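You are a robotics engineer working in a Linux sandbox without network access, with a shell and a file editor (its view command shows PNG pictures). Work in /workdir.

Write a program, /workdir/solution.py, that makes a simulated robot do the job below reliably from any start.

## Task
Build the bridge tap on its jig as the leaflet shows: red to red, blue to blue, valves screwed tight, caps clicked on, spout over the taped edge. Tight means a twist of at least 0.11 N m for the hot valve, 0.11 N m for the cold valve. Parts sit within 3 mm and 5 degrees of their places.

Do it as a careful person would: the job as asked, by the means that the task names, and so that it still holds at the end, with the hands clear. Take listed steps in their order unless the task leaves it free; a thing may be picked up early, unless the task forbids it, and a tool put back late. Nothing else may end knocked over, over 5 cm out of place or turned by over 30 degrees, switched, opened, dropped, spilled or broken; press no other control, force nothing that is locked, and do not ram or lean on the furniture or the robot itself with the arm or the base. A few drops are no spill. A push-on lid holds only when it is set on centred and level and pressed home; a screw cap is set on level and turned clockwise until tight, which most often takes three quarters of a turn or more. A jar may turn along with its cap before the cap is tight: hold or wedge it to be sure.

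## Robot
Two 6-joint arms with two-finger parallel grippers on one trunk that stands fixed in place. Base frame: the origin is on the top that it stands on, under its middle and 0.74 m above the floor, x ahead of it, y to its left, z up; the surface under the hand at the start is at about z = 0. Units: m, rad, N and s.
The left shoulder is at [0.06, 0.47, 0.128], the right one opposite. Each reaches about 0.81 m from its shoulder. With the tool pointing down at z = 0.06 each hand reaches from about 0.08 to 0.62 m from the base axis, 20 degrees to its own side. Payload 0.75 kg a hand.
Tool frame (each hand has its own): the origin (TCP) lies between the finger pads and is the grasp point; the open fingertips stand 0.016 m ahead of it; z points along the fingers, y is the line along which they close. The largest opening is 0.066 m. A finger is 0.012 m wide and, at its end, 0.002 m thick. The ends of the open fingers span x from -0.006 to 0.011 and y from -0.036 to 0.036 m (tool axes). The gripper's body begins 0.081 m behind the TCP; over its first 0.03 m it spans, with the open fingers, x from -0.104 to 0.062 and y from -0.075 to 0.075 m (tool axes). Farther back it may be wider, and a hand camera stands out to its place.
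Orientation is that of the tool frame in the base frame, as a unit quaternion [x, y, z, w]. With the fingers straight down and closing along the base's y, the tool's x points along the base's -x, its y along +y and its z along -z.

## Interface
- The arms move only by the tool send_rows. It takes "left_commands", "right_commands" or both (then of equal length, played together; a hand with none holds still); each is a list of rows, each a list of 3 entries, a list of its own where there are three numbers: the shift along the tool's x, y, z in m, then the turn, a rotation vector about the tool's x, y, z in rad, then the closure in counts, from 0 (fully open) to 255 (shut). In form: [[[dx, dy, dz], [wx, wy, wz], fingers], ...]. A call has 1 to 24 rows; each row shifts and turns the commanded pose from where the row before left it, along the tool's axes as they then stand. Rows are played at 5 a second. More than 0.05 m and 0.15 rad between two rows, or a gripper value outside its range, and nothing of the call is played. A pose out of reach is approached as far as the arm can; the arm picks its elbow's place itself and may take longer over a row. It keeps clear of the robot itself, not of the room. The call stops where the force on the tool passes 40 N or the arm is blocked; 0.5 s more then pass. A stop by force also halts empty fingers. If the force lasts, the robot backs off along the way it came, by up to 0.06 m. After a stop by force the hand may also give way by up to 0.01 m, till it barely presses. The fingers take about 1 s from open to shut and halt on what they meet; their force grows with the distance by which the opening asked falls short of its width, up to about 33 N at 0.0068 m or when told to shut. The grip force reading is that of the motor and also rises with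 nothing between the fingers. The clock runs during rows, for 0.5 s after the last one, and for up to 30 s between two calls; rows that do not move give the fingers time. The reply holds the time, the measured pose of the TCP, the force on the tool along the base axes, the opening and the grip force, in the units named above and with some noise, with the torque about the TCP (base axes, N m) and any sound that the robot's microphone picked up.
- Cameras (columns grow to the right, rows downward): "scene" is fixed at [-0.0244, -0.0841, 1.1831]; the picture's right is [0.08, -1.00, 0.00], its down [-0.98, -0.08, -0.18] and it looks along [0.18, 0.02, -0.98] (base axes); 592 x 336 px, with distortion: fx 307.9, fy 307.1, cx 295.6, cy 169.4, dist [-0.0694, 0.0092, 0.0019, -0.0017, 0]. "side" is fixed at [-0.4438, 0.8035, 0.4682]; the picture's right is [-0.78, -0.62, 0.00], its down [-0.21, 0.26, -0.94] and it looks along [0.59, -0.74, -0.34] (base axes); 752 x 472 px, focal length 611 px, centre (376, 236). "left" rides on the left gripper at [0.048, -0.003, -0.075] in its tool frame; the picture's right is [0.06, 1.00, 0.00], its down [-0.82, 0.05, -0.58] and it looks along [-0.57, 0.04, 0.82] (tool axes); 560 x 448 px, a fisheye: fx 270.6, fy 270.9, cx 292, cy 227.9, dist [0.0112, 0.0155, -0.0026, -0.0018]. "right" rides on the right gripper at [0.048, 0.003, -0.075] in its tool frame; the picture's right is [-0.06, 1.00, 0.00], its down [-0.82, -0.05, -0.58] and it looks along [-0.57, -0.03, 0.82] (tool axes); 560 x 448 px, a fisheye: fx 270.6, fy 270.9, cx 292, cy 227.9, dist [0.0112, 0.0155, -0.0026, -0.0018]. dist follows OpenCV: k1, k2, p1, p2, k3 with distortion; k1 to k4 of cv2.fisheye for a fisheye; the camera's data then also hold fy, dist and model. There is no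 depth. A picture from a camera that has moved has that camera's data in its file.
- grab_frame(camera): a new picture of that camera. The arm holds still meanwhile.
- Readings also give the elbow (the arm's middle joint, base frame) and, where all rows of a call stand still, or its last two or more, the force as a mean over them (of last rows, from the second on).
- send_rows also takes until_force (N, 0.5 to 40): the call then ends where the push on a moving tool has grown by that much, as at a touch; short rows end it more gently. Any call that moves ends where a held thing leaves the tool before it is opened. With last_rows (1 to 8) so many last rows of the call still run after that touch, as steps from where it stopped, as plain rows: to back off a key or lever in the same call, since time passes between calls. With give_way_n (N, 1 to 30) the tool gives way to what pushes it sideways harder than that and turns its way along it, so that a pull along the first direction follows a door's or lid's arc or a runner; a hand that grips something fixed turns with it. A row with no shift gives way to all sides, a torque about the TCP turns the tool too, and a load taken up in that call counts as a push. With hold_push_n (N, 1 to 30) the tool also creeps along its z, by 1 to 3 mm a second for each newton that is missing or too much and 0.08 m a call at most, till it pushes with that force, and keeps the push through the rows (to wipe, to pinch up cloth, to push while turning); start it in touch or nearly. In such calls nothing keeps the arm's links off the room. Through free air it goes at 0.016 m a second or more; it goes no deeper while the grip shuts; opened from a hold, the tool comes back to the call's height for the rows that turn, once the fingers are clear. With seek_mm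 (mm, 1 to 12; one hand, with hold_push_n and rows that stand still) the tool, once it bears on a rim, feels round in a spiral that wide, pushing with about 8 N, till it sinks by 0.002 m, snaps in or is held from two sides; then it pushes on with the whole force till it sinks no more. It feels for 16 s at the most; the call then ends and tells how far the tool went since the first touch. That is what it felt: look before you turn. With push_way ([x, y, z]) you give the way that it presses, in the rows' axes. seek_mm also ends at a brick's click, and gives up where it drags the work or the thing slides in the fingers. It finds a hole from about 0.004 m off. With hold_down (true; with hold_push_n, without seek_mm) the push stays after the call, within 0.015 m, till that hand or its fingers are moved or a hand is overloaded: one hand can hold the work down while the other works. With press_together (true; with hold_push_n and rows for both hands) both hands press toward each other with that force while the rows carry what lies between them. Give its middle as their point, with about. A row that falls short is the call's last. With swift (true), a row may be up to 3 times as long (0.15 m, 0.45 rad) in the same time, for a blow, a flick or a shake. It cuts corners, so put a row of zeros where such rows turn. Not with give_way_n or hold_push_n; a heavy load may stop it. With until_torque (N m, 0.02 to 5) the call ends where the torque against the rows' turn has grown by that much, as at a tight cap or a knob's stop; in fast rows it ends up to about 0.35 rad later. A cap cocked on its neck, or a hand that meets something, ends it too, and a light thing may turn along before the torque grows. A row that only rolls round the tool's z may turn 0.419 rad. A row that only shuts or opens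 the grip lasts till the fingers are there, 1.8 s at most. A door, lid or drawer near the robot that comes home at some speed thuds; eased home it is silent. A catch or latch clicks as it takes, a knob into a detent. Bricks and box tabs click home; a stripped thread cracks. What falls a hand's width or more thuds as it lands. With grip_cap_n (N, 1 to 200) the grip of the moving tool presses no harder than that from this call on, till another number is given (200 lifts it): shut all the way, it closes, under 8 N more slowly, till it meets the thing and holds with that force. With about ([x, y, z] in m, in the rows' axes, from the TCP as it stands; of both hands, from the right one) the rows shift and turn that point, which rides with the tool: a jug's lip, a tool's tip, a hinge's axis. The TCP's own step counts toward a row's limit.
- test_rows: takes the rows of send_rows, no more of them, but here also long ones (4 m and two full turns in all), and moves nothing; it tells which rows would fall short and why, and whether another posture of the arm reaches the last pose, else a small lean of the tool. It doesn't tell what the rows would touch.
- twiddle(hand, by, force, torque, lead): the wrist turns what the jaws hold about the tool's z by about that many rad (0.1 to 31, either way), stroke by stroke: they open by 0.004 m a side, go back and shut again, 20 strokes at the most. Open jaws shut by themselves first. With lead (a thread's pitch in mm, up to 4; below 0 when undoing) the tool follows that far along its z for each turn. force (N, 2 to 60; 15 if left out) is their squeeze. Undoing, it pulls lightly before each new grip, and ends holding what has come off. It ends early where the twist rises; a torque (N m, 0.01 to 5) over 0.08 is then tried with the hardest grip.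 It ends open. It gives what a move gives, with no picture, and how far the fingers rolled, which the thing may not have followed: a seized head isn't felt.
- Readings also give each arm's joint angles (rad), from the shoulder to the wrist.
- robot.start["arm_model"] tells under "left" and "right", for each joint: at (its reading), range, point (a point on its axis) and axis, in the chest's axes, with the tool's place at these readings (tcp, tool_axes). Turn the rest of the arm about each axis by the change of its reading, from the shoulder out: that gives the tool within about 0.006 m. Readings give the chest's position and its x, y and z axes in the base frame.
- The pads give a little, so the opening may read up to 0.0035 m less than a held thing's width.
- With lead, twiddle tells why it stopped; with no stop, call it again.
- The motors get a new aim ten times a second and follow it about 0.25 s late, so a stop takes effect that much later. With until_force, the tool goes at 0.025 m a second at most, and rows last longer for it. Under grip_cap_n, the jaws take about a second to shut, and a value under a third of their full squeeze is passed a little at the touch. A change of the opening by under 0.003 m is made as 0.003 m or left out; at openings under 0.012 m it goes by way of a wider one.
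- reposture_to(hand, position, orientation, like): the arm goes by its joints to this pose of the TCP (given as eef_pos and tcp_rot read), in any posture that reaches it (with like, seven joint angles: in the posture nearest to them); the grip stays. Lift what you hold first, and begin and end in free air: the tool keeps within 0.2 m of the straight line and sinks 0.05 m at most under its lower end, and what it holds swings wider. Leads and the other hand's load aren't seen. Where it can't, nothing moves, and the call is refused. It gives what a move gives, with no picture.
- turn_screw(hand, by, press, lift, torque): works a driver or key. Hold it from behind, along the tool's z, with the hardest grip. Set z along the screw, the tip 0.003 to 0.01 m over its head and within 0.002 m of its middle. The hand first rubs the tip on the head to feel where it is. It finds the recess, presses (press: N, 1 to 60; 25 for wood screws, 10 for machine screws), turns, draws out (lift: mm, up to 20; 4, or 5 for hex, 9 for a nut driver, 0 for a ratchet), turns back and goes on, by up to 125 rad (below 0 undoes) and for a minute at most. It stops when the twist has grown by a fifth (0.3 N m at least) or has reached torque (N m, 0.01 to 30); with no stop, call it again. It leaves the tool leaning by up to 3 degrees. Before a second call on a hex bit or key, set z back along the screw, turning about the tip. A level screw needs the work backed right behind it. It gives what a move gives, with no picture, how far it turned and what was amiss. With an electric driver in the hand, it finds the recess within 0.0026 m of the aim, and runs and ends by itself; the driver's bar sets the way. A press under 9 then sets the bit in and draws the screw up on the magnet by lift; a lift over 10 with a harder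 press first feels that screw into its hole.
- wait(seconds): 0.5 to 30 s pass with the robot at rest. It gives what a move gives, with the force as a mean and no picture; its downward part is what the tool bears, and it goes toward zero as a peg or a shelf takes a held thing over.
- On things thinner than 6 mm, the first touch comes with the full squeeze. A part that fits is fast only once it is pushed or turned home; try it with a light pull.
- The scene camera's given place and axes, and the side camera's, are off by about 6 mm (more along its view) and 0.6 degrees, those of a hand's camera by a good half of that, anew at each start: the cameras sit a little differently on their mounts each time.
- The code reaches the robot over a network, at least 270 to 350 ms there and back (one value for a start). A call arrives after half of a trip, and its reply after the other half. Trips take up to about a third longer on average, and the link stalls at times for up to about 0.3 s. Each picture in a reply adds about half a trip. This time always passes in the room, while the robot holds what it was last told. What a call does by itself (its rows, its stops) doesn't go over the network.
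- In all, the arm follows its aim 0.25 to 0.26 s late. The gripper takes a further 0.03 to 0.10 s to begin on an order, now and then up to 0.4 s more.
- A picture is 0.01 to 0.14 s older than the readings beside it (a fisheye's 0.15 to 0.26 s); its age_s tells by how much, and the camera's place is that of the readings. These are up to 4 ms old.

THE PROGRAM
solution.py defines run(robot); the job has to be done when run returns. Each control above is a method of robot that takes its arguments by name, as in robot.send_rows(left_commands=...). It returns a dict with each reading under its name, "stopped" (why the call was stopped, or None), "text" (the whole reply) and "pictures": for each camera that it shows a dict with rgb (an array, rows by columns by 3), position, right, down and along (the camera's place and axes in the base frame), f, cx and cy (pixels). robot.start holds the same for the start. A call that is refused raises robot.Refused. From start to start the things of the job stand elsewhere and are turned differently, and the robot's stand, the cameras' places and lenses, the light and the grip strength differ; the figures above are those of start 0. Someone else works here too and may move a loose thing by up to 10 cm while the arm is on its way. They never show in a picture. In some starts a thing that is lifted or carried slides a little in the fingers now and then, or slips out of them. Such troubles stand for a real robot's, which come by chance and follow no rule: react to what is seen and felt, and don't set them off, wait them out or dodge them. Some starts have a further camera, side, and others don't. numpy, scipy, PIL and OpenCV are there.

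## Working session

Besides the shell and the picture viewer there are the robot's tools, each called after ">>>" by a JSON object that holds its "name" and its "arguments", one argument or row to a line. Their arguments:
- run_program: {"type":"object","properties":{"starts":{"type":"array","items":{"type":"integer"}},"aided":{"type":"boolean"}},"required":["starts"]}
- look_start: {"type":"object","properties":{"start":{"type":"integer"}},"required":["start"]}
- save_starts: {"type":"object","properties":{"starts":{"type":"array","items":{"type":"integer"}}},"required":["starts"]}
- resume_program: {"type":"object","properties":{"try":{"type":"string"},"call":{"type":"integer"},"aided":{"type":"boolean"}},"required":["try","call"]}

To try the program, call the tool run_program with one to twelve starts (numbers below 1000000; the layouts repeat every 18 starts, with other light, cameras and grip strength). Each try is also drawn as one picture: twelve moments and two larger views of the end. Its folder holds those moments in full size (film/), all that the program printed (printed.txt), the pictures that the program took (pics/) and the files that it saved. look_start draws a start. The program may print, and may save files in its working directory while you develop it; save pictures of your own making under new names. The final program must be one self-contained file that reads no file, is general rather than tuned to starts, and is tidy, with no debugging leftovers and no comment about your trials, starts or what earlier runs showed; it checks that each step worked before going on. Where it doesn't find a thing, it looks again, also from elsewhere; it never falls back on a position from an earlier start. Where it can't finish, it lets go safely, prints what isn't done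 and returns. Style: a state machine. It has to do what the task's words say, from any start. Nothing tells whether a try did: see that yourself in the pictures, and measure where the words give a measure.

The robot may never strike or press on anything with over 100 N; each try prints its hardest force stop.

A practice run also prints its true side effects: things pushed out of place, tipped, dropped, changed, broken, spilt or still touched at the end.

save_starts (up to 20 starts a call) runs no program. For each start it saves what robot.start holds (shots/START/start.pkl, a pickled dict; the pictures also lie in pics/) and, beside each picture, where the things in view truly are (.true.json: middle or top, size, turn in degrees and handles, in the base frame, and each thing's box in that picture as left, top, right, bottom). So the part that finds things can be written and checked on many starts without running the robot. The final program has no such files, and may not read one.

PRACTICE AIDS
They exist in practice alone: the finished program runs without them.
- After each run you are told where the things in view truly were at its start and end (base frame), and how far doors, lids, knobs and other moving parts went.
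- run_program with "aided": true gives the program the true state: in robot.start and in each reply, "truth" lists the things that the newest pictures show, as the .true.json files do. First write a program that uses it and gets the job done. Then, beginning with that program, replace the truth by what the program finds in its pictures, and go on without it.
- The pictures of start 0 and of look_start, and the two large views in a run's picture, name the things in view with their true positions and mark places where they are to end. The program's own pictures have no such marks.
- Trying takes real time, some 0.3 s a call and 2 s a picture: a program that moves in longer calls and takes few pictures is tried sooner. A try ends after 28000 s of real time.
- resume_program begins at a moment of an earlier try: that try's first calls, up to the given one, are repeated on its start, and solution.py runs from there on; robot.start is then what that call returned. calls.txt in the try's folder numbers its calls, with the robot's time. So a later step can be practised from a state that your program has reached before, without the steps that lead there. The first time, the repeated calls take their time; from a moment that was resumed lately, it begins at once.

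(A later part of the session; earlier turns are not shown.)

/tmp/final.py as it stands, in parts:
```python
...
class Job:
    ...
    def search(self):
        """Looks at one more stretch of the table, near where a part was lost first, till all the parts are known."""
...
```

```bash
cd /workdir && grep -n "plan:cross handle" -A1 runs/022_start73/trace.txt | cut -c1-150; grep -n "SEEN cross\|furniture\|^jig" runs/022_start73/trace.txt | cut -c1-190; cd dev; timeout 200 python3 fake.py 1 >/dev/null; grep -n "plan:cross handle" -A1 /tmp/trace.txt | cut -c1-150 | head -70;  grep -n "SEEN cross\|furniture\|^jig" /tmp/trace.txt | cut -c1-190 | head
```

```text
329:[379 t=791] plan:cross handle (red)
330-  right tilt 10f price 1.4 final True w 21+15
--
363:[404 t=837] plan:cross handle (blue)
364-  right tilt 10f price 3.6 final True w 21+15
6:jig [238.4 -52.3   0. ] [ -7.6  -1.6   7.1  43.   -7.6  38.    1.7   1.1   3.6 -10.1   4.5   3.1   0.5   0.4  -0.1  -2.   -4.7   0.1] [  6.    1.9   7.  -32.5   7.8  -4.9   0.   -1.7  -1.7
7:furniture {'jig': (array([238.4, -52.3]), 0), 'parts board': (array([ 327.4, -343.7]), -90), 'leaflet': (array([462.5, -23. ]), -2)}
22:  #50 SEEN cross handle None [ 166.3 -353.6    7.9] lean 0 merit 1.07 kept sure true 3 mm cross handle tilt 0
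23:  #50 SEEN cross handle None [  20.8 -287.8    8. ] lean 0 merit 1.05 kept sure true 2 mm cross handle tilt 0
291:[357 t=496] plan:cross handle (red)
292-  right tilt 10f price 1.5 final True w 21+15
--
320:[379 t=518] plan:cross handle (blue)
321-  TROUBLE no hand can bring the cross handle to its place
--
329:[386 t=527] plan:cross handle (blue)
330-  TROUBLE no hand can bring the cross handle to its place
--
339:[391 t=533] plan:cross handle (blue)
340-  right tilt 10f price 1.1 final True w 21+15
--
344:[394 t=538] plan:cross handle (blue)
345-  right tilt 132 price 4.0 final False w 58+15
--
361:[413 t=557] plan:cross handle (blue)
362-  TROUBLE no hand can bring the cross handle to its place
--
370:[419 t=567] plan:cross handle (blue)
371-  TROUBLE no hand can bring the cross handle to its place
--
380:[424 t=574] plan:cross handle (blue)
381-  right tilt 10f price 1.1 final True w 21+15
--
385:[428 t=580] plan:cross handle (blue)
386-  right tilt 132 price 4.0 final False w 58+15
--
402:[447 t=600] plan:cross handle (blue)
403-  TROUBLE no hand can bring the cross handle to its place
--
412:[452 t=609] plan:cross handle (blue)
413-  right tilt 10f price 1.1 final True w 21+15
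--
417:[456 t=614] plan:cross handle (blue)
418-  right tilt 132 price 4.0 final False w 58+15
--
434:[475 t=633] plan:cross handle (blue)
435-  TROUBLE no hand can bring the cross handle to its place
--
443:[480 t=642] plan:cross handle (blue)
444-  right tilt 10f price 1.1 final True w 21+15
--
448:[483 t=644] plan:cross handle (blue)
449-  right tilt 132 price 4.0 final False w 58+15
--
465:[502 t=665] plan:cross handle (blue)
466-  TROUBLE the part gets no nearer to its place
6:jig [223.3 -45.9   0. ] [0. 0. 0. 0. 0. 0. 0. 0. 0. 0. 0. 0. 0. 0. 0. 0. 0. 0.] [0. 0. 0. 0. 0. 0. 0. 0. 0. 0. 0. 0. 0. 0. 0. 0. 0. 0.]
7:furniture {'jig': (array([223.3, -45.9]), 0), 'parts board': (array([ 314.2, -337.7]), -90), 'leaflet': (array([446.3, -16.3]), -1)}
21:  #50 SEEN cross handle None [  23. -287.    8.] lean 0 merit 1.00 kept sure true 0 mm cross handle tilt 0
59:  #103 SEEN cross handle None [ 169. -352.    8.] lean 0 merit 1.00 kept sure true 0 mm cross handle tilt 0
324:  #384 SEEN cross handle None [ 169. -352.    8.] lean 0 merit 1.00 kept  true 0 mm cross handle tilt 0
327:  #386 SEEN cross handle None [ 169. -352.    8.] lean 0 merit 1.10 kept sure true 0 mm cross handle tilt 0
328:  #386 SEEN cross handle None [ 169. -352.    8.] lean 0 merit 1.00 ignored  true 0 mm cross handle tilt 0
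333:  #389 SEEN cross handle None [  23. -287.    8.] lean 0 merit 1.00 kept  true 0 mm cross handle tilt 0
334:  #389 SEEN cross handle None [ 169. -352.    8.] lean 0 merit 1.00 kept  true 0 mm cross handle tilt 0
337:  #391 SEEN cross handle None [  23. -287.    8.] lean 0 merit 1.10 kept sure true 0 mm cross handle tilt 0
```

```bash
cd /workdir && cat src/i_grasp.py
```

```text
# ---------------------------------------------------------------- choosing a hand, a grasp and a way

PINCH = np.array([0.0032, 0.0, 0.012])
PLAY_ROOMS = {0.015: 0.0, 0.008: 1.0, 0.004: 3.0, -0.003: 12.0}
STAND_OFF = 0.045
RELAY_PRICE, DEAD_END_PRICE = 3.0, 40.0
HEAVY_REACH = 0.47


class Pinch:
    """A way to hold a part: across its axis, at a height where it is that wide (mm).

    The fingers come from one of the azimuths, tilted off the axis by one of the tilts, each of which has a price.
    Putting the part on its seat with this hold has a further price.
    The grips are the tool's poses in the part's frame, by tilt, by the side that the camera is on, and by azimuth."""

    def __init__(self, height, width, tilts, azimuths=range(0, 360, 15), seating=0.0):
        self.height, self.width, self.seating = height * MM, width * MM, seating
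        self.prices = np.array(list(tilts.values()))[:, None] + [0, 0.3]
        places = {tilt: UP * MM * (height + 4 * (height < 12 and tilt < 90) * np.sin(tilt * DEG)) for tilt in tilts}
        self.grips = np.array([[[tool_pose(place, azimuth * DEG, tilt * DEG, roll) @ frame(-PINCH) for azimuth in azimuths]
                                for roll in (0, np.pi)] for tilt, place in places.items()])


FLAT_TILTS = {0: 0.0, 10: 0.1, 20: 0.5, 30: 1.5, 40: 4.0}
TOPPLED_TILTS = {40: 0.5, 45: 0.0, 50: 0.3, 90: 0.0, 130: 0.3, 135: 0.0, 140: 0.5, 170: 0.1}
TIPPING_TILTS = dict.fromkeys(range(122, 138, 2), 0.0)
PINCHES = {
    FLANGE: [Pinch(6, 50, FLAT_TILTS)],
    BODY: [Pinch(75, 31, {0: 0.0, 10: 0.1, 20: 0.3, 30: 0.7, 40: 2.0, 50: 3.5})],
    VALVE: [Pinch(23, 21, {45: 0.0, 55: 0.3, 65: 1.0, 90: 0.0, 105: 0.3, 120: 0.6, 135: 1.0}),
            Pinch(46, 7.8, {60: 4.0, 75: 3.5, 90: 3.0, 105: 3.5, 120: 4.0}, range(0, 360, 8), np.inf)],
    SHROUD: [Pinch(9, 32, FLAT_TILTS)],
    HANDLE: [Pinch(8.5, 21, {0: 0.0, 10: 0.1, 20: 1.5}, range(45, 360, 90))],
    CAP: [Pinch(7, 19, FLAT_TILTS)],
    RING: [Pinch(6, 31, FLAT_TILTS)],
    SPOUT: [Pinch(52, 21, {45: 1.0, 55: 0.3, 65: 0.0, 75: 0.0}, range(0, 360, 10))]}
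RIGHTING_PINCHES = {
    FLANGE: Pinch(6, 50, TIPPING_TILTS, seating=np.inf),
    BODY: Pinch(79, 31, TOPPLED_TILTS, seating=8),
    SHROUD: Pinch(9, 32, TOPPLED_TILTS, seating=8),
    HANDLE: Pinch(7.5, 58, TIPPING_TILTS, range(0, 360, 90), np.inf),
    CAP: Pinch(6, 19, TOPPLED_TILTS, seating=8),
    SPOUT: Pinch(105, 21, {45: 0.6, 55: 0.2, 65: 0.0, 75: 0.0, 90: 0.0}, (90, 270))}


def grasp_prices(hand, part, pinch, pose, rise=0.04, hosts=()):
    """Prices by play room and grip for a part at a pose, from which it is lifted by the rise; infinite where it won't do.

    A play room below 0 stands for the least one, with the fingers allowed to brush what is next to the part."""
    room = hand.room
    tools = pose @ pinch.grips.reshape(-1, 4, 4)
    joints = hand.joints_for(np.array([tools, shift(z=rise) @ tools, tools @ shift(z=-STAND_OFF)]))
    margin = joint_margin(joints).min(0)
    good = np.nonzero((margin > 0.01) & (tools[:, 2, 2] < -0.2) & (np.ptp(joints, axis=0).max(1) < 0.8))[0]
    alone = Room()
    alone.put(part, part.kind.pieces, pose)
    good = good[hand.gaps(joints[0, good], pinch.width + max(PLAY_ROOMS), room=alone) > 0]
    prices = np.full((len(PLAY_ROOMS), len(tools)), np.inf)
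    strain = (part.kind is BODY) * np.square((wrist_reach(joints[0]) - HEAVY_REACH).clip(0) / 0.035)
    for k, (play_room, extra) in enumerate(PLAY_ROOMS.items()):
        opening, clear = pinch.width + play_room, good
        for i in (0, 2):
            clear = clear[hand.gaps(joints[i, clear], opening, without=[part]) > 0]
        gaps = np.min([hand.gaps(joints[i, clear], opening, without=(part, "table", *hosts)) for i in (0, 1)], axis=0)
        prices[k, clear] = (2.5 * np.exp(-margin[clear] / 0.12) + 3 * np.exp(-gaps / 0.006) + np.where(gaps > 0, extra, np.inf)
                            + np.abs(joints[0, clear]) @ [0, 0, 0, 0.2, 0, 0.1] + 12 * np.square(tools[clear, 2, 1])
                            + strain[clear])
        if prices.min() < 2:
            break
    return prices.reshape(-1, *pinch.grips.shape[:3])


class Move:
    """One hand takes a part with one grip and sets it at a goal; the part's symmetry makes that the other grip there."""

    def __init__(self, hand, kind, pinch, taking, setting, goal, final=True):
        start, end = taking.min(0), setting.min(0)
        if kind.symmetry == 2 * np.pi:
            start = end = np.maximum(start, end)
        totals = start.min(2) + end.min(2) + pinch.prices
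        index = np.unravel_index(totals.argmin(), totals.shape)
        first, last = (*index, start[index].argmin()), (*index, end[index].argmin())
        self.hand, self.pinch, self.goal, self.price, self.final = hand, pinch, goal, totals[index], final
        self.grip, self.goal_grip = pinch.grips[first], pinch.grips[last]
        self.opening, self.goal_opening = (pinch.width + max(list(PLAY_ROOMS)[prices[(slice(None), *at)].argmin()], 0.004)
                                           for prices, at in ((taking, first), (setting, last)))


def cheapest(moves):
    return min(moves, key=lambda move: move.price)


def upside_down(pose):
    return lean_of(pose) > 135 * DEG


def resting_poses(part):
    """Ways to set a part down. One that is upside down goes on its side, or on its rim so that it tips the right way up."""
    kind = part.kind
    stances = [stance for stance in kind.stances if kind is SPOUT or not kind.toppled(stance)]
    if upside_down(part.pose):
        stances = [kind.resting(ON_RIM if kind in (FLANGE, HANDLE) else LYING)]
    turns = [range(0, 360 if abs(stance[2, 2]) < 0.5 else max(round(kind.symmetry / DEG), 1), 45) for stance in stances]
    return [about_z(yaw * DEG) @ stance for stance, yaws in zip(stances, turns) for yaw in yaws]


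def free_spots(room, part):
    """Poses on the table with room all round, those between the arms first."""
    poses = np.array([frame(spot) @ rest for spot in grid((0.1, 0.52), (-0.35, 0.35), 0.035)
                      for rest in resting_poses(part)]).reshape(-1, 4, 4)
    points = part.kind.balls[:, :3] @ poses[:, :3, :3].transpose(0, 2, 1) + poses[:, None, :3, 3]
    gaps = room.gaps(np.dstack([points, np.zeros(points.shape[:2])]), (part, "table"))
    far = np.hypot(poses[:, 0, 3] - 0.06, np.abs(poses[:, 1, 3]) + 0.47)
    return [poses[i] for i in np.argsort(far - 2 * gaps) if gaps[i] > (0.045 if upside_down(part.pose) else 0.022)]


def over(pose, seat, reach=0.012):
    return length(pose[:2, 3] - seat[:2, 3]) < reach


def plan_move(hands, part, seat, entry, hosts):
    """The next move for a part: onto its seat, or else to a spot from which a hand can bring it there."""
    kind, near = part.kind, hosts if over(part.pose, seat) else ()
    pinches = PINCHES[kind] + ([RIGHTING_PINCHES[kind]] if kind.toppled(part.pose) and kind in RIGHTING_PINCHES else [])
    taking = {(hand, pinch): grasp_prices(hand, part, pinch, part.pose, hosts=near) for hand in hands for pinch in pinches}
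    seating = {(hand, pinch): grasp_prices(hand, part, pinch, seat, entry + 0.03, hosts) + pinch.seating
               for hand, pinch in taking if np.isfinite(pinch.seating)}

    def onto_seat(prices):
        return cheapest(Move(hand, kind, pinch, prices[hand, pinch], seating[hand, pinch], seat) for hand, pinch in seating)

    best = onto_seat(taking)
    least = RELAY_PRICE + sum(min((prices.min((0, 3)) + pinch.prices).min() for (_, pinch), prices in table.items())
                              for table in (taking, seating))
    ways = [way for way, prices in taking.items() if np.isfinite(prices).any()]
    for count, spot in enumerate(free_spots(hands[0].room, part)[:400] if best.price > least + 1 else ()):
        there = {(hand, pinch): grasp_prices(hand, part, pinch, spot) for hand, pinch in {*ways, *seating}}
        first = cheapest(Move(hand, kind, pinch, taking[hand, pinch], there[hand, pinch], spot, False) for hand, pinch in ways)
        first.price += RELAY_PRICE + (0 if upside_down(part.pose) else min(onto_seat(there).price, DEAD_END_PRICE))
        best = cheapest([best, first])
        if best.price < least + 1.5 + 0.03 * count:
            break
    if not np.isfinite(best.price):
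        raise Trouble(f"no hand can bring the {kind.name} to its place")
    return best


def plan_descent(hands, place, opening):
    """A hand that reaches a place with its fingers straight down, its pose there, and a shift that takes it clear."""
    plans = []
    for hand in hands:
        outward = np.arctan2(*(place - hand.linkage.shoulder)[1::-1])
        for swing in (0, -25 * DEG, 25 * DEG):
            goal = tool_pose(place, outward + swing)
            for back, up in ((0, 0.055), (0.02, 0.05), (0.04, 0.04), (0.05, 0.025), (0.06, 0.012)):
                way_out = frame(turn(UP * (outward + swing)) @ [-back, 0, up])
                path = hand.line(shift(z=0.006) @ goal, way_out @ goal, 0.005)
                margin, gap = joint_margin(path).min(), hand.gaps(path, opening).min()
                if margin > 0 and gap > 0:
                    plans.append((min(margin, 0.3) + 10 * min(gap, 0.005) - back - 0.1 * abs(swing), hand, goal, way_out))
    if not plans:
        raise Trouble("no hand reaches the part from above")
    return max(plans, key=lambda plan: plan[0])[1:]
```

```bash
cd /workdir && cat src/e_arm.py && python3 - <<'E'
import glob,re
D={}
for f in sorted(glob.glob('/workdir/runs/*/trace.txt')):
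    s=int(re.search(r'start(\d+)',f).group(1))
    for l in open(f):
        if l.startswith('furniture'): D[s%18]=(f,l.strip())
for k in sorted(D): print(k,D[k][0][14:27],D[k][1][10:])
E
```

```text
# ---------------------------------------------------------------- the arm's geometry and the room

JOINT_LOW = np.array([-3.0, -1.75, 0.38, -2.3, 0.25, -2.97])
JOINT_HIGH = np.array([3.0, 1.17, 2.7, 2.3, 2.14, 2.97])
UPPER_ARM = np.array([0.0595, 0.0, 0.3])
FOREARM = 0.3
WRIST_TO_TOOL = 0.1998
FULL_OPENING = 0.066
FINGERS_DOWN = np.diag([-1.0, 1.0, -1.0, 1.0])


def spins(angles, axis):
    matrices = np.zeros((len(angles), 3, 3))
    a, b = (axis + 1) % 3, (axis + 2) % 3
    matrices[:, axis, axis] = 1
    matrices[:, a, a] = matrices[:, b, b] = np.cos(angles)
    matrices[:, b, a] = np.sin(angles)
    matrices[:, a, b] = -matrices[:, b, a]
    return matrices


class Linkage:
    """One six-joint arm, elbow up."""

    def __init__(self, model, chest):
        self.shoulder = np.array(model["point"][1]) + chest
        self.sense = np.sign(model["axis"][0][2])

    def links(self, joints):
        """Elbow, wrist, tool place and tool axes for rows of joint angles."""
        q = np.atleast_2d(joints).T
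        axes = spins(self.sense * q[0], 2) @ spins(q[1], 1)
        elbow = self.shoulder + axes @ UPPER_ARM
        axes = axes @ spins(q[2], 1)
        wrist = elbow + FOREARM * axes[:, :, 2]
        axes = axes @ spins(self.sense * q[3], 2) @ spins(q[4], 1) @ spins(self.sense * q[5], 2)
        return elbow, wrist, wrist + WRIST_TO_TOOL * axes[:, :, 2], axes

    def forward(self, joints):
        _, _, place, axes = self.links(joints)
        return frame(place[0], axes[0])

    def solve(self, pose):
        """Joint angles for a tool pose, or for an array of them; a pose out of reach gives a straight elbow."""
        poses = pose.reshape(-1, 4, 4)
        x, y, z = (poses[:, :3, 3] - WRIST_TO_TOOL * poses[:, :3, 2] - self.shoulder).T
        upper, crook = length(UPPER_ARM), np.arctan2(UPPER_ARM[0], UPPER_ARM[2])
        bend = np.arccos(np.clip((x * x + y * y + z * z - upper ** 2 - FOREARM ** 2) / (2 * upper * FOREARM), -1, 1))
        lean = np.arctan2(np.hypot(x, y), z) - np.arctan2(FOREARM * np.sin(bend), upper + FOREARM * np.cos(bend))
        swing = np.arctan2(y, x)
        rest = (spins(swing, 2) @ spins(lean + bend, 1)).transpose(0, 2, 1) @ poses[:, :3, :3]
        joints = [self.sense * swing, lean - crook, bend + crook, self.sense * np.arctan2(rest[:, 1, 2], rest[:, 0, 2]),
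                  np.arccos(np.clip(rest[:, 2, 2], -1, 1)), self.sense * np.arctan2(rest[:, 2, 1], -rest[:, 2, 0])]
        return np.stack(joints, 1).reshape(*pose.shape[:-2], 6)


def wrist_reach(joints):
    """How far the wrist is out from the shoulder, on the level."""
    lean, bend = joints[..., 1], joints[..., 2]
    return UPPER_ARM[0] * np.cos(lean) + UPPER_ARM[2] * np.sin(lean) + FOREARM * np.sin(lean + bend)


def joint_margin(joints):
    """The angle that is left to the nearest joint limit, or till the wrist comes over the shoulder."""
    return np.minimum(np.minimum(joints - JOINT_LOW, JOINT_HIGH - joints).min(-1), (wrist_reach(joints) - 0.07) / FOREARM)


def tool_pose(place, yaw, tilt=0.0, roll=0.0):
    """Fingers down, then tilted to point toward the yaw's way; with no roll the camera is on the side behind."""
    return frame(place) @ about_z(yaw) @ about_y(-tilt) @ FINGERS_DOWN @ about_z(roll)


def hand_balls(opening):
    """Balls (x, y, z, radius) that fill the hand, in the tool's frame."""
    half = opening / MM / 2
    balls = [(52, 0, -80, 15), (30, 0, -85, 16), (-78, 0, -120, 30), (-48, 0, -122, 20), (0, 0, -135, 42), (0, 0, -170, 36)]
    for sign in (1, -1):
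        balls += [(x, sign * (half + y), z, r) for x, y, z, r in (
            (6, 1.5, 13.5, 2.5), (0, 1.5, 13.5, 2.5), (7, 4, 6, 3.5), (-1.5, 4, 6, 3.5), (7, 6.5, -3, 5), (-3, 6.5, -3, 5),
            (8, 10, -16, 7), (-6, 10, -16, 7), (9, 14, -32, 10), (-8, 14, -32, 10), (14, 17, -52, 13), (-10, 17, -52, 14),
            (0, 18, -70, 18))]
        balls += [(x, sign * y, -98, 19) for x in (-14, 14) for y in (25, 57)]
    balls = np.array(balls)
    balls[:, 3] += 0.04 * (13.5 - balls[:, 2]).clip(0, 110)
    return balls * MM


class Room:
    """Obstacles by their owners: boxes and cylinders, each as a pose, half sizes and whether it is round."""

    def __init__(self):
        self.things = {}

    def put(self, owner, pieces, pose=np.eye(4)):
        self.things[owner] = [(inverse(pose @ place), half, is_round) for place, half, is_round in pieces]

    def drop(self, owner):
        self.things.pop(owner, None)

    def gaps(self, balls, without=(), horizon=0.05):
        """The least distance to any obstacle, up to the horizon, for each row of balls."""
        least = np.full(len(balls), horizon)
        if not len(balls):
            return least
        middles = balls[:, :, :3].mean(1)
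        spans = (np.linalg.norm(balls[:, :, :3] - middles[:, None], axis=2) + balls[:, :, 3]).max(1)
        for piece in (piece for owner, pieces in self.things.items() if owner not in without for piece in pieces):
            near = distance_to(piece, middles) - spans < least
            least[near] = np.minimum(least[near], (distance_to(piece, balls[near, :, :3]) - balls[near, :, 3]).min(1))
        return least


def distance_to(piece, points):
    back, half, is_round = piece
    local = np.abs(apply(back, points))
    if is_round:
        local[..., 0], local[..., 1] = np.hypot(local[..., 0], local[..., 1]), 0
    out = local - half
    return np.sqrt(np.square(np.maximum(out, 0)).sum(-1)) + np.minimum(out.max(-1), 0)
0 015_start54/t {'jig': (array([291. ,  47.6]), 0), 'parts board': (array([ 255.6, -262.2]), -98), 'leaflet': (array([508.9, 112.8]), 2)}
1 022_start73/t {'jig': (array([238.4, -52.3]), 0), 'parts board': (array([ 327.4, -343.7]), -90), 'leaflet': (array([462.5, -23. ]), -2)}
2 022_start74/t {'jig': (array([349.8,   2. ]), 0), 'parts board': (array([ 523.5, -289.3]), -100), 'leaflet': (array([555.3, 188.9]), -8)}
3 015_start57/t {'jig': (array([287.6, 100.8]), 0), 'parts board': (array([ 375.5, -181.5]), -87), 'leaflet': (array([502.6,  83.4]), 2)}
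4 022_start76/t {'jig': (array([295.8,  48.2]), 0), 'parts board': (array([ 410.5, -240.1]), -94), 'leaflet': (array([495.4, 191. ]), 0)}
5 022_start77/t {'jig': (array([343.9,   1.2]), 0), 'parts board': (array([ 420. , -280.9]), -94), 'leaflet': (array([563.4,  40.6]), -3)}
6 022_start78/t {'jig': (array([285.6,  48.5]), 0), 'parts board': (array([ 398.4, -246.3]), -92), 'leaflet': (array([506.9, -14. ]), -1)}
7 015_start61/t {'jig': (array([292.7, -50.7]), 0), 'parts board': (array([ 421.4, -362.2]), -100), 'leaflet': (array([500.6,  52.2]), -2)}
8 022_start80/t {'jig': (array([288.7,  -1.8]), 0), 'parts board': (array([ 396. , -340.5]), -89), 'leaflet': (array([499.7,  -6.9]), 0)}
9 022_start81/t {'jig': (array([336.3,  -1.9]), 0), 'parts board': (array([ 400.8, -269.7]), -86), 'leaflet': (array([556.6, -42.2]), -1)}
10 022_start82/t {'jig': (array([291.3,  48.4]), 0), 'parts board': (array([ 353.7, -238.7]), -93), 'leaflet': (array([519.3,  83.2]), -1)}
11 022_start83/t {'jig': (array([342.3,   0.7]), 0), 'parts board': (array([ 441.2, -305.1]), -85), 'leaflet': (array([570.7,  67.5]), 0)}
12 015_start66/t {'jig': (array([342.7,   2.8]), 0), 'parts board': (array([ 473.3, -316.8]), -61), 'leaflet': (array([566.2, 100. ]), 3)}
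13 015_start67/t {'jig': (array([341.7,   0.2]), 0), 'parts board': (array([ 495.9, -296.3]), -75), 'leaflet': (array([542.3, 180.9]), -3)}
14 022_start86/t {'jig': (array([339.5, 100.1]), 0), 'parts board': (array([ 443.3, -200.3]), -103), 'leaflet': (array([550.3, 219.7]), 3)}
15 022_start87/t {'jig': (array([337.4,   0.6]), 0), 'parts board': (array([ 500.8, -288.4]), -86), 'leaflet': (array([530.5,  35. ]), 10)}
16 022_start88/t {'jig': (array([341.3,   0.7]), 0), 'parts board': (array([ 433.5, -288.8]), -90), 'leaflet': (array([557.1, 180. ]), -3)}
17 015_start71/t {'jig': (array([344.1,  -4.1]), 0), 'parts board': (array([ 505.6, -320.9]), -124), 'leaflet': (array([551. ,  52.5]), -3)}
```

```bash
cd /workdir && cat src/f_hand.py
```

```text
# ---------------------------------------------------------------- one hand: calibration, moving, looking

JOINT_PLAY = np.array([2.0, 21.0, 6.5, 1.8, 3.3, 1.3]) * 1e-3
JOINT_JERK = np.array([2.0, 3.5, 3.5, 2.0, 2.2, 2.5]) * 1e-3
JOINT_SETS = [[j for j in range(6) if bits >> j & 1] for bits in range(64)]
EASE = 0.6
ERROR_SPREAD = np.array([8, 8, 8, 60, 35, 40, 3, 3, 5, 5, 5, 5, 1.5, 1.5, 2, 4, 4, 1]) * 1e-3
JOINT_SWEEP = np.array([0.5, 0.5, 0.4, 0.2, 0.22, 0.15])
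RAISE = np.array([0, 1.0, 0, 0, 0, 0])
TRAVEL_GAP = 0.022
STILL = [[0.0, 0.0, 0.0], [0.0, 0.0, 0.0]]


class Trouble(Exception):
    """A step did not go as planned."""


def way_length(stretches):
    return np.linalg.norm(np.diff(sum(stretches, []), axis=0) * JOINT_SWEEP, axis=1).sum()


class Hand:
    """An arm with its gripper and camera. Poses given to it and taken from it are true ones, in the base frame.

    The errors are six joint offsets, a twist of the camera on its mount and a twist of the arm's foot.
    The lead is how far each motor's aim lies ahead of its joint, within the play that friction leaves."""

    def __init__(self, robot, side, room):
        self.robot, self.side, self.room = robot, side, room
        self.reply = {name: value for name, value in robot.start.items() if name != "pictures"}
        self.linkage = Linkage(robot.start["arm_model"][side], np.array(robot.start["chest position"]))
        self.joints = self.read_joints()
        self.given_mount = inverse(self.linkage.forward(self.joints)) @ View(robot.start["pictures"][side]).told
        self.errors = np.zeros(18)
        self.lead = np.zeros(6)
        self.closure = 0
        self.load = []
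        self.sounds = []

    def read(self, name):
        return np.array(self.reply[f"{self.side}_{name}"], float)

    def read_joints(self):
        """The joint angles as read, refined by the finer reading of the tool's place."""
        joints = np.delete(self.read("joint angles"), 2)
        places = self.linkage.links(joints + np.vstack([np.zeros(6), 1e-6 * np.eye(6)]))[2]
        return joints + np.linalg.pinv((places[1:] - places[0]).T / 1e-6, rcond=0.1) @ (self.read("eef_pos") - places[0])

    def foot(self, errors):
        return frame(self.linkage.shoulder) @ nudge(errors[12:]) @ frame(-self.linkage.shoulder)

    def pose_at(self, joints, errors=None):
        errors = self.errors if errors is None else errors
        return self.foot(errors) @ self.linkage.forward(joints + errors[:6])

    def camera_at(self, joints, errors):
        return self.pose_at(joints, errors) @ self.given_mount @ nudge(errors[6:12])

    def joints_for(self, pose):
        return self.linkage.solve(inverse(self.foot(self.errors)) @ pose) - self.errors[:6]

    @property
    def pose(self):
        return self.pose_at(self.joints)

    @property
    def mount(self):
        return self.given_mount @ nudge(self.errors[6:12])

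    @property
    def opening(self):
        return float(self.read("grip_width"))

    def gaps(self, joints, opening, load=(), without=(), room=None):
        """How far the arm, the hand and its load stay from the room and from the upper arm, for rows of joint angles."""
        elbow, wrist, place, axes = self.linkage.links(joints + self.errors[:6])
        local = np.vstack([hand_balls(opening), *load])
        hand = local[:, :3] @ axes.transpose(0, 2, 1) + place[:, None]
        forearm = np.stack([elbow + share * (wrist - elbow) for share in np.linspace(0, 1, 7)], 1)
        upper = np.stack([elbow + share * (self.linkage.shoulder - elbow) for share in (0.2, 0.4, 0.6, 0.8)], 1)
        own = np.linalg.norm(hand[:, :, None] - upper[:, None], axis=3).min(2) - local[:, 3] - 0.055
        centres = apply(self.foot(self.errors), np.concatenate([hand, forearm, upper[:, :2]], 1))
        radii = np.broadcast_to(np.r_[local[:, 3], np.full(9, 0.036)], centres.shape[:2])
        return np.minimum((room or self.room).gaps(np.dstack([centres, radii]), without), own.min(1))

    @property
    def play(self):
        return JOINT_PLAY * [1, min(0.1 + 2.4 * abs(wrist_reach(self.joints)), 1), 1, 1, 1, 1]

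    def call(self, control, aim=None, **arguments):
        """Uses one of the robot's controls and takes in the readings; gives the reason of a stop, or None."""
        aim = self.joints + self.lead if aim is None else aim
        try:
            self.reply = getattr(self.robot, control)(**arguments)
        except self.robot.Refused as refusal:
            raise Trouble(f"the robot refused a call: {refusal}") from refusal
        self.sounds.append(str(self.reply.get("heard", "")))
        self.joints = self.read_joints()
        aim = self.joints if self.reply["stopped"] or "hold_push_n" in arguments else aim
        self.lead = np.clip(aim - self.joints, -self.play, self.play)
        return self.reply["stopped"]

    def send(self, rows, aim=None, **options):
        return self.call("send_rows", aim, **{f"{self.side}_commands": [[*row, self.closure] for row in rows]}, **options)

    def follow(self, path, rest=1, **options):
        """Plays joint angles, one set a row, each motor aiming ahead by its play; then eases the aim off."""
        play, first = self.play, self.joints
        aims, lead, last = [self.joints + self.lead], self.lead, self.joints
        for joints in path:
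            share = np.minimum(np.abs(joints - last) / (0.05 * play + 3e-4), 1) ** 2
            lead, last = lead + share * (np.sign(joints - last) * play - lead), joints
            aims.append(joints + lead)
        if rest:
            lead = np.clip(lead, -EASE * play, EASE * play)
            aims += [aims[-1]] * rest + [last + lead]
        steps = [aims[0]]
        for aim in aims[1:]:
            step = twist_of(inverse(self.linkage.forward(steps[-1])) @ self.linkage.forward(aim))
            count = int(max(length(step[:3]) / 0.044, length(step[3:]) / 0.14)) + 1
            steps += list(np.linspace(steps[-1], aim, count + 1)[1:])
        poses = [self.linkage.forward(aim) for aim in steps]
        rows = [twist_of(inverse(a) @ b).reshape(2, 3).tolist() for a, b in zip(poses, poses[1:])]
        for chunk in np.array_split(np.arange(len(rows)), (len(rows) + 23) // 24):
            stop = self.send([rows[i] for i in chunk], steps[chunk[-1] + 1], **options)
            if stop:
                return stop
        self.lead = np.where((self.joints - first) * np.sign(last - first) > 2.5e-3, lead, self.lead)
        return None

    def line(self, start, goal, step):
        """Joint angles along a straight line of the tool."""
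        way = twist_of(inverse(start) @ goal)
        count = int(max(length(way[:3]) / step, length(way[3:]) / min(5 * step, 0.12))) + 1
        return np.array([self.joints_for(start @ nudge(way * (i + 1) / count)) for i in range(count)])

    def glide(self, goal, step=0.02, **options):
        path = self.line(self.pose, goal, step)
        if joint_margin(path[-1]) < -0.06 or np.abs(np.diff(np.vstack([self.joints, path]), axis=0)).max() > 0.8:
            raise Trouble(f"the {self.side} arm cannot go straight to its goal")
        return self.follow(path, **options)

    def back_off(self, distance, way=None):
        """Draws back along the fingers, or another way, as far as the joints allow."""
        way = -self.pose[:3, 2] if way is None else way
        goal = frame(distance * way) @ self.pose
        for _ in range(3):
            path = self.line(self.pose, goal, 0.012)
            jumps = np.abs(np.diff(np.vstack([self.joints, path]), axis=0)).max(1)
            path = path[np.cumsum((joint_margin(path) < -0.06) | (jumps > 0.8)) == 0]
            if not len(path) or self.follow(path) or (self.pose_at(path[-1]) - self.pose)[:3, 3] @ way < 0.006:
                break

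    def leg(self, start, end, step):
        """Joint angles from start to end, so many that no part of the hand moves much more than the step."""
        travel = length((end - start) * JOINT_SWEEP)
        return np.linspace(start, end, int(travel / step) + 2)

    def route(self, goal, care):
        """Corners of a way to these joint angles that keeps clear of the room, the farther the more care, or None."""
        ends = np.array([self.joints, goal])
        end_gaps = self.gaps(ends, self.opening, self.load)

        def free(a, b):
            joints = self.leg(a, b, 0.012)
            away = np.linalg.norm((joints[:, None] - ends) * JOINT_SWEEP, axis=2)
            needed = np.minimum((np.minimum(end_gaps * care, end_gaps) - 1.5 * MM + 0.08 * care * away).min(1), TRAVEL_GAP * care)
            return joint_margin(joints[1:-1]).min(initial=0) >= min(joint_margin(ends).min(), 0) and bool(
                (self.gaps(joints, self.opening, self.load) >= needed).all())

        def ways_out(end):
            pose = self.pose_at(end)
            lifted = [self.joints_for(shift(z=rise) @ pose) for rise in (0.04, 0.09, 0.16)]
            lifted += [self.joints_for(pose @ shift(z=-back)) for back in (0.04, 0.09)]
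            firsts = [[]] + [[joints] for joints in lifted if joint_margin(joints) > 0 and free(end, joints)]
            raised = [first + [(first or [end])[0] - angle * RAISE] for first in firsts for angle in (0.15, 0.35, 0.6)]
            return firsts + [way for way in raised if joint_margin(way[-1]) > 0 and free(([end] + way)[-2], way[-1])]

        if free(*ends):
            return list(ends)
        outs, ins = ways_out(ends[0]), ways_out(ends[1])
        ways = [([ends[0], *out], [], [*into[::-1], ends[1]]) for out in outs for into in ins]
        chance = np.random.default_rng(len(ways))
        detours = [(out, [(out[-1] + into[0]) / 2 - 0.3 * RAISE + chance.normal(size=6) * [0.4, 0.4, 0.4, 0.5, 0.4, 1.0]], into)
                   for out, _, into in (ways[i] for i in chance.integers(len(ways), size=200))]
        for out, via, into in sorted(ways, key=way_length) + sorted(detours, key=way_length):
            middle = [out[-1], *via, into[0]]
            if all(joint_margin(joints) > 0 for joints in via) and all(map(free, middle, middle[1:])):
                return out + via + into
        return None

    def way_to(self, goal):
        joints = self.joints_for(goal)
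        cares = (1.0, 0.6, 0.35) if joint_margin(joints) > -0.03 else ()
        return next(filter(None, (self.route(joints, care) for care in cares)), None)

    def travel(self, goal, rest=1):
        """Goes to a pose on a free way, starting and ending gently."""
        corners = self.way_to(goal)
        if corners is None:
            raise Trouble(f"the {self.side} arm finds no free way")
        path = []
        for start, end in zip(corners, corners[1:]):
            shares = np.linspace(0, 1, len(self.leg(start, end, 0.036)) + 1)[1:]
            path += list(start + (shares - 0.09 * np.sin(2 * np.pi * shares))[:, None] * (end - start))
        stop = self.follow(path, rest)
        if stop or length(self.pose[:3, 3] - goal[:3, 3]) > 0.03:
            raise Trouble(f"the {self.side} arm did not arrive ({stop or 'it fell short'})")

    def correction(self, goal, point, tolerance):
        """The joint changes that bring a point of the tool nearest to where the goal has it. A joint jerks as it
        breaks free, so only those move that do more good than harm. The tolerance is in mm and degrees."""
        weights = 1 / (np.array(tolerance)[[0, 0, 1, 2, 2, 3]] * ([MM] * 3 + [DEG] * 3))

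        def miss(joints):
            pose = self.pose_at(joints)
            return weights * np.r_[apply(goal, point) - apply(pose, point), turn_vector(goal[:3, :3] @ pose[:3, :3].T)]

        error = miss(self.joints)
        slopes = np.stack([(error - miss(self.joints + 1e-6 * way)) / 1e-6 for way in np.eye(6)], 1)
        best, least = np.zeros(6), error @ error - 0.5
        for moved in JOINT_SETS[1:]:
            change = np.zeros(6)
            change[moved] = np.linalg.lstsq(slopes[:, moved], error, rcond=None)[0]
            cost = np.square(error - slopes @ change).sum() + np.square(slopes * JOINT_JERK)[:, moved].sum()
            if cost < least:
                best, least = change, cost
        return best

    def settle(self, goal, point, tolerance, tries=4):
        """Corrects what friction has left; gives what is still missing at that point of the tool."""
        for _ in range(tries):
            change = self.correction(goal, point, tolerance)
            count = int(length(change * JOINT_SWEEP) / 0.005) + 1
            if not change.any() or self.follow(np.linspace(self.joints, self.joints + change, count + 1)[1:]):
                break
        return apply(goal, point) - apply(self.pose, point)

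    def roll(self, angle, step, **options):
        """Turns the tool about its own axis, by a step a row."""
        count = int(np.ceil(abs(angle) / step - 1e-6))
        for chunk in np.array_split(np.arange(count), (count + 23) // 24) if count > 0 else ():
            stop = self.send([[[0.0, 0.0, 0.0], [0.0, 0.0, angle / count]]] * len(chunk), **options)
            if stop:
                return stop
        return None

    def press(self, force, **options):
        """Pushes straight down with a force; that leaves the shoulder's aim at the low end of its play."""
        self.send([STILL] * 7, hold_push_n=force, push_way=(-self.pose[2, :3]).tolist(), **options)
        self.lead = self.play * RAISE

    def relax(self):
        """Brings the motors' aims back to where the joints stand, so that the hand does not plunge when it lets go."""
        step = inverse(self.linkage.forward(self.joints + self.lead)) @ self.linkage.forward(self.joints)
        self.send([twist_of(step).reshape(2, 3).tolist()], self.joints)

    def set_opening(self, width, **options):
        self.closure = int(np.clip(round(255 * (1 - width / FULL_OPENING)), 0, 255))
        return self.send([STILL], **options)

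    def look(self):
        """A new picture of the hand's camera, with the fingers' roots blanked out."""
        view = View(self.robot.grab_frame(camera=self.side)["pictures"][self.side])
        view.joints, view.opening, view.pose = self.joints, self.opening, self.pose @ self.mount
        view.screens = [(finger_shape(self.opening + FINGER_SHADE), inverse(self.mount))]
        blank = np.zeros(view.usable.shape, np.uint8)
        for sign in (1, -1):
            corners = np.array([(x, sign * (y + self.opening / MM / 2), z) for x, z in FINGER_ROOT for y in (2, 17, 32, 50)])
            pixels = view.project(apply(inverse(self.mount), corners * MM))
            cv2.fillConvexPoly(blank, cv2.convexHull(np.rint(pixels).astype(np.int32)), 1)
        view.usable &= blank == 0
        return view


FINGER_SHADE = -0.4 * MM
FINGER_ROOT = [(21, -37), (28, -42), (31, -52), (25, -70), (-25, -48), (-25, -70)]
```

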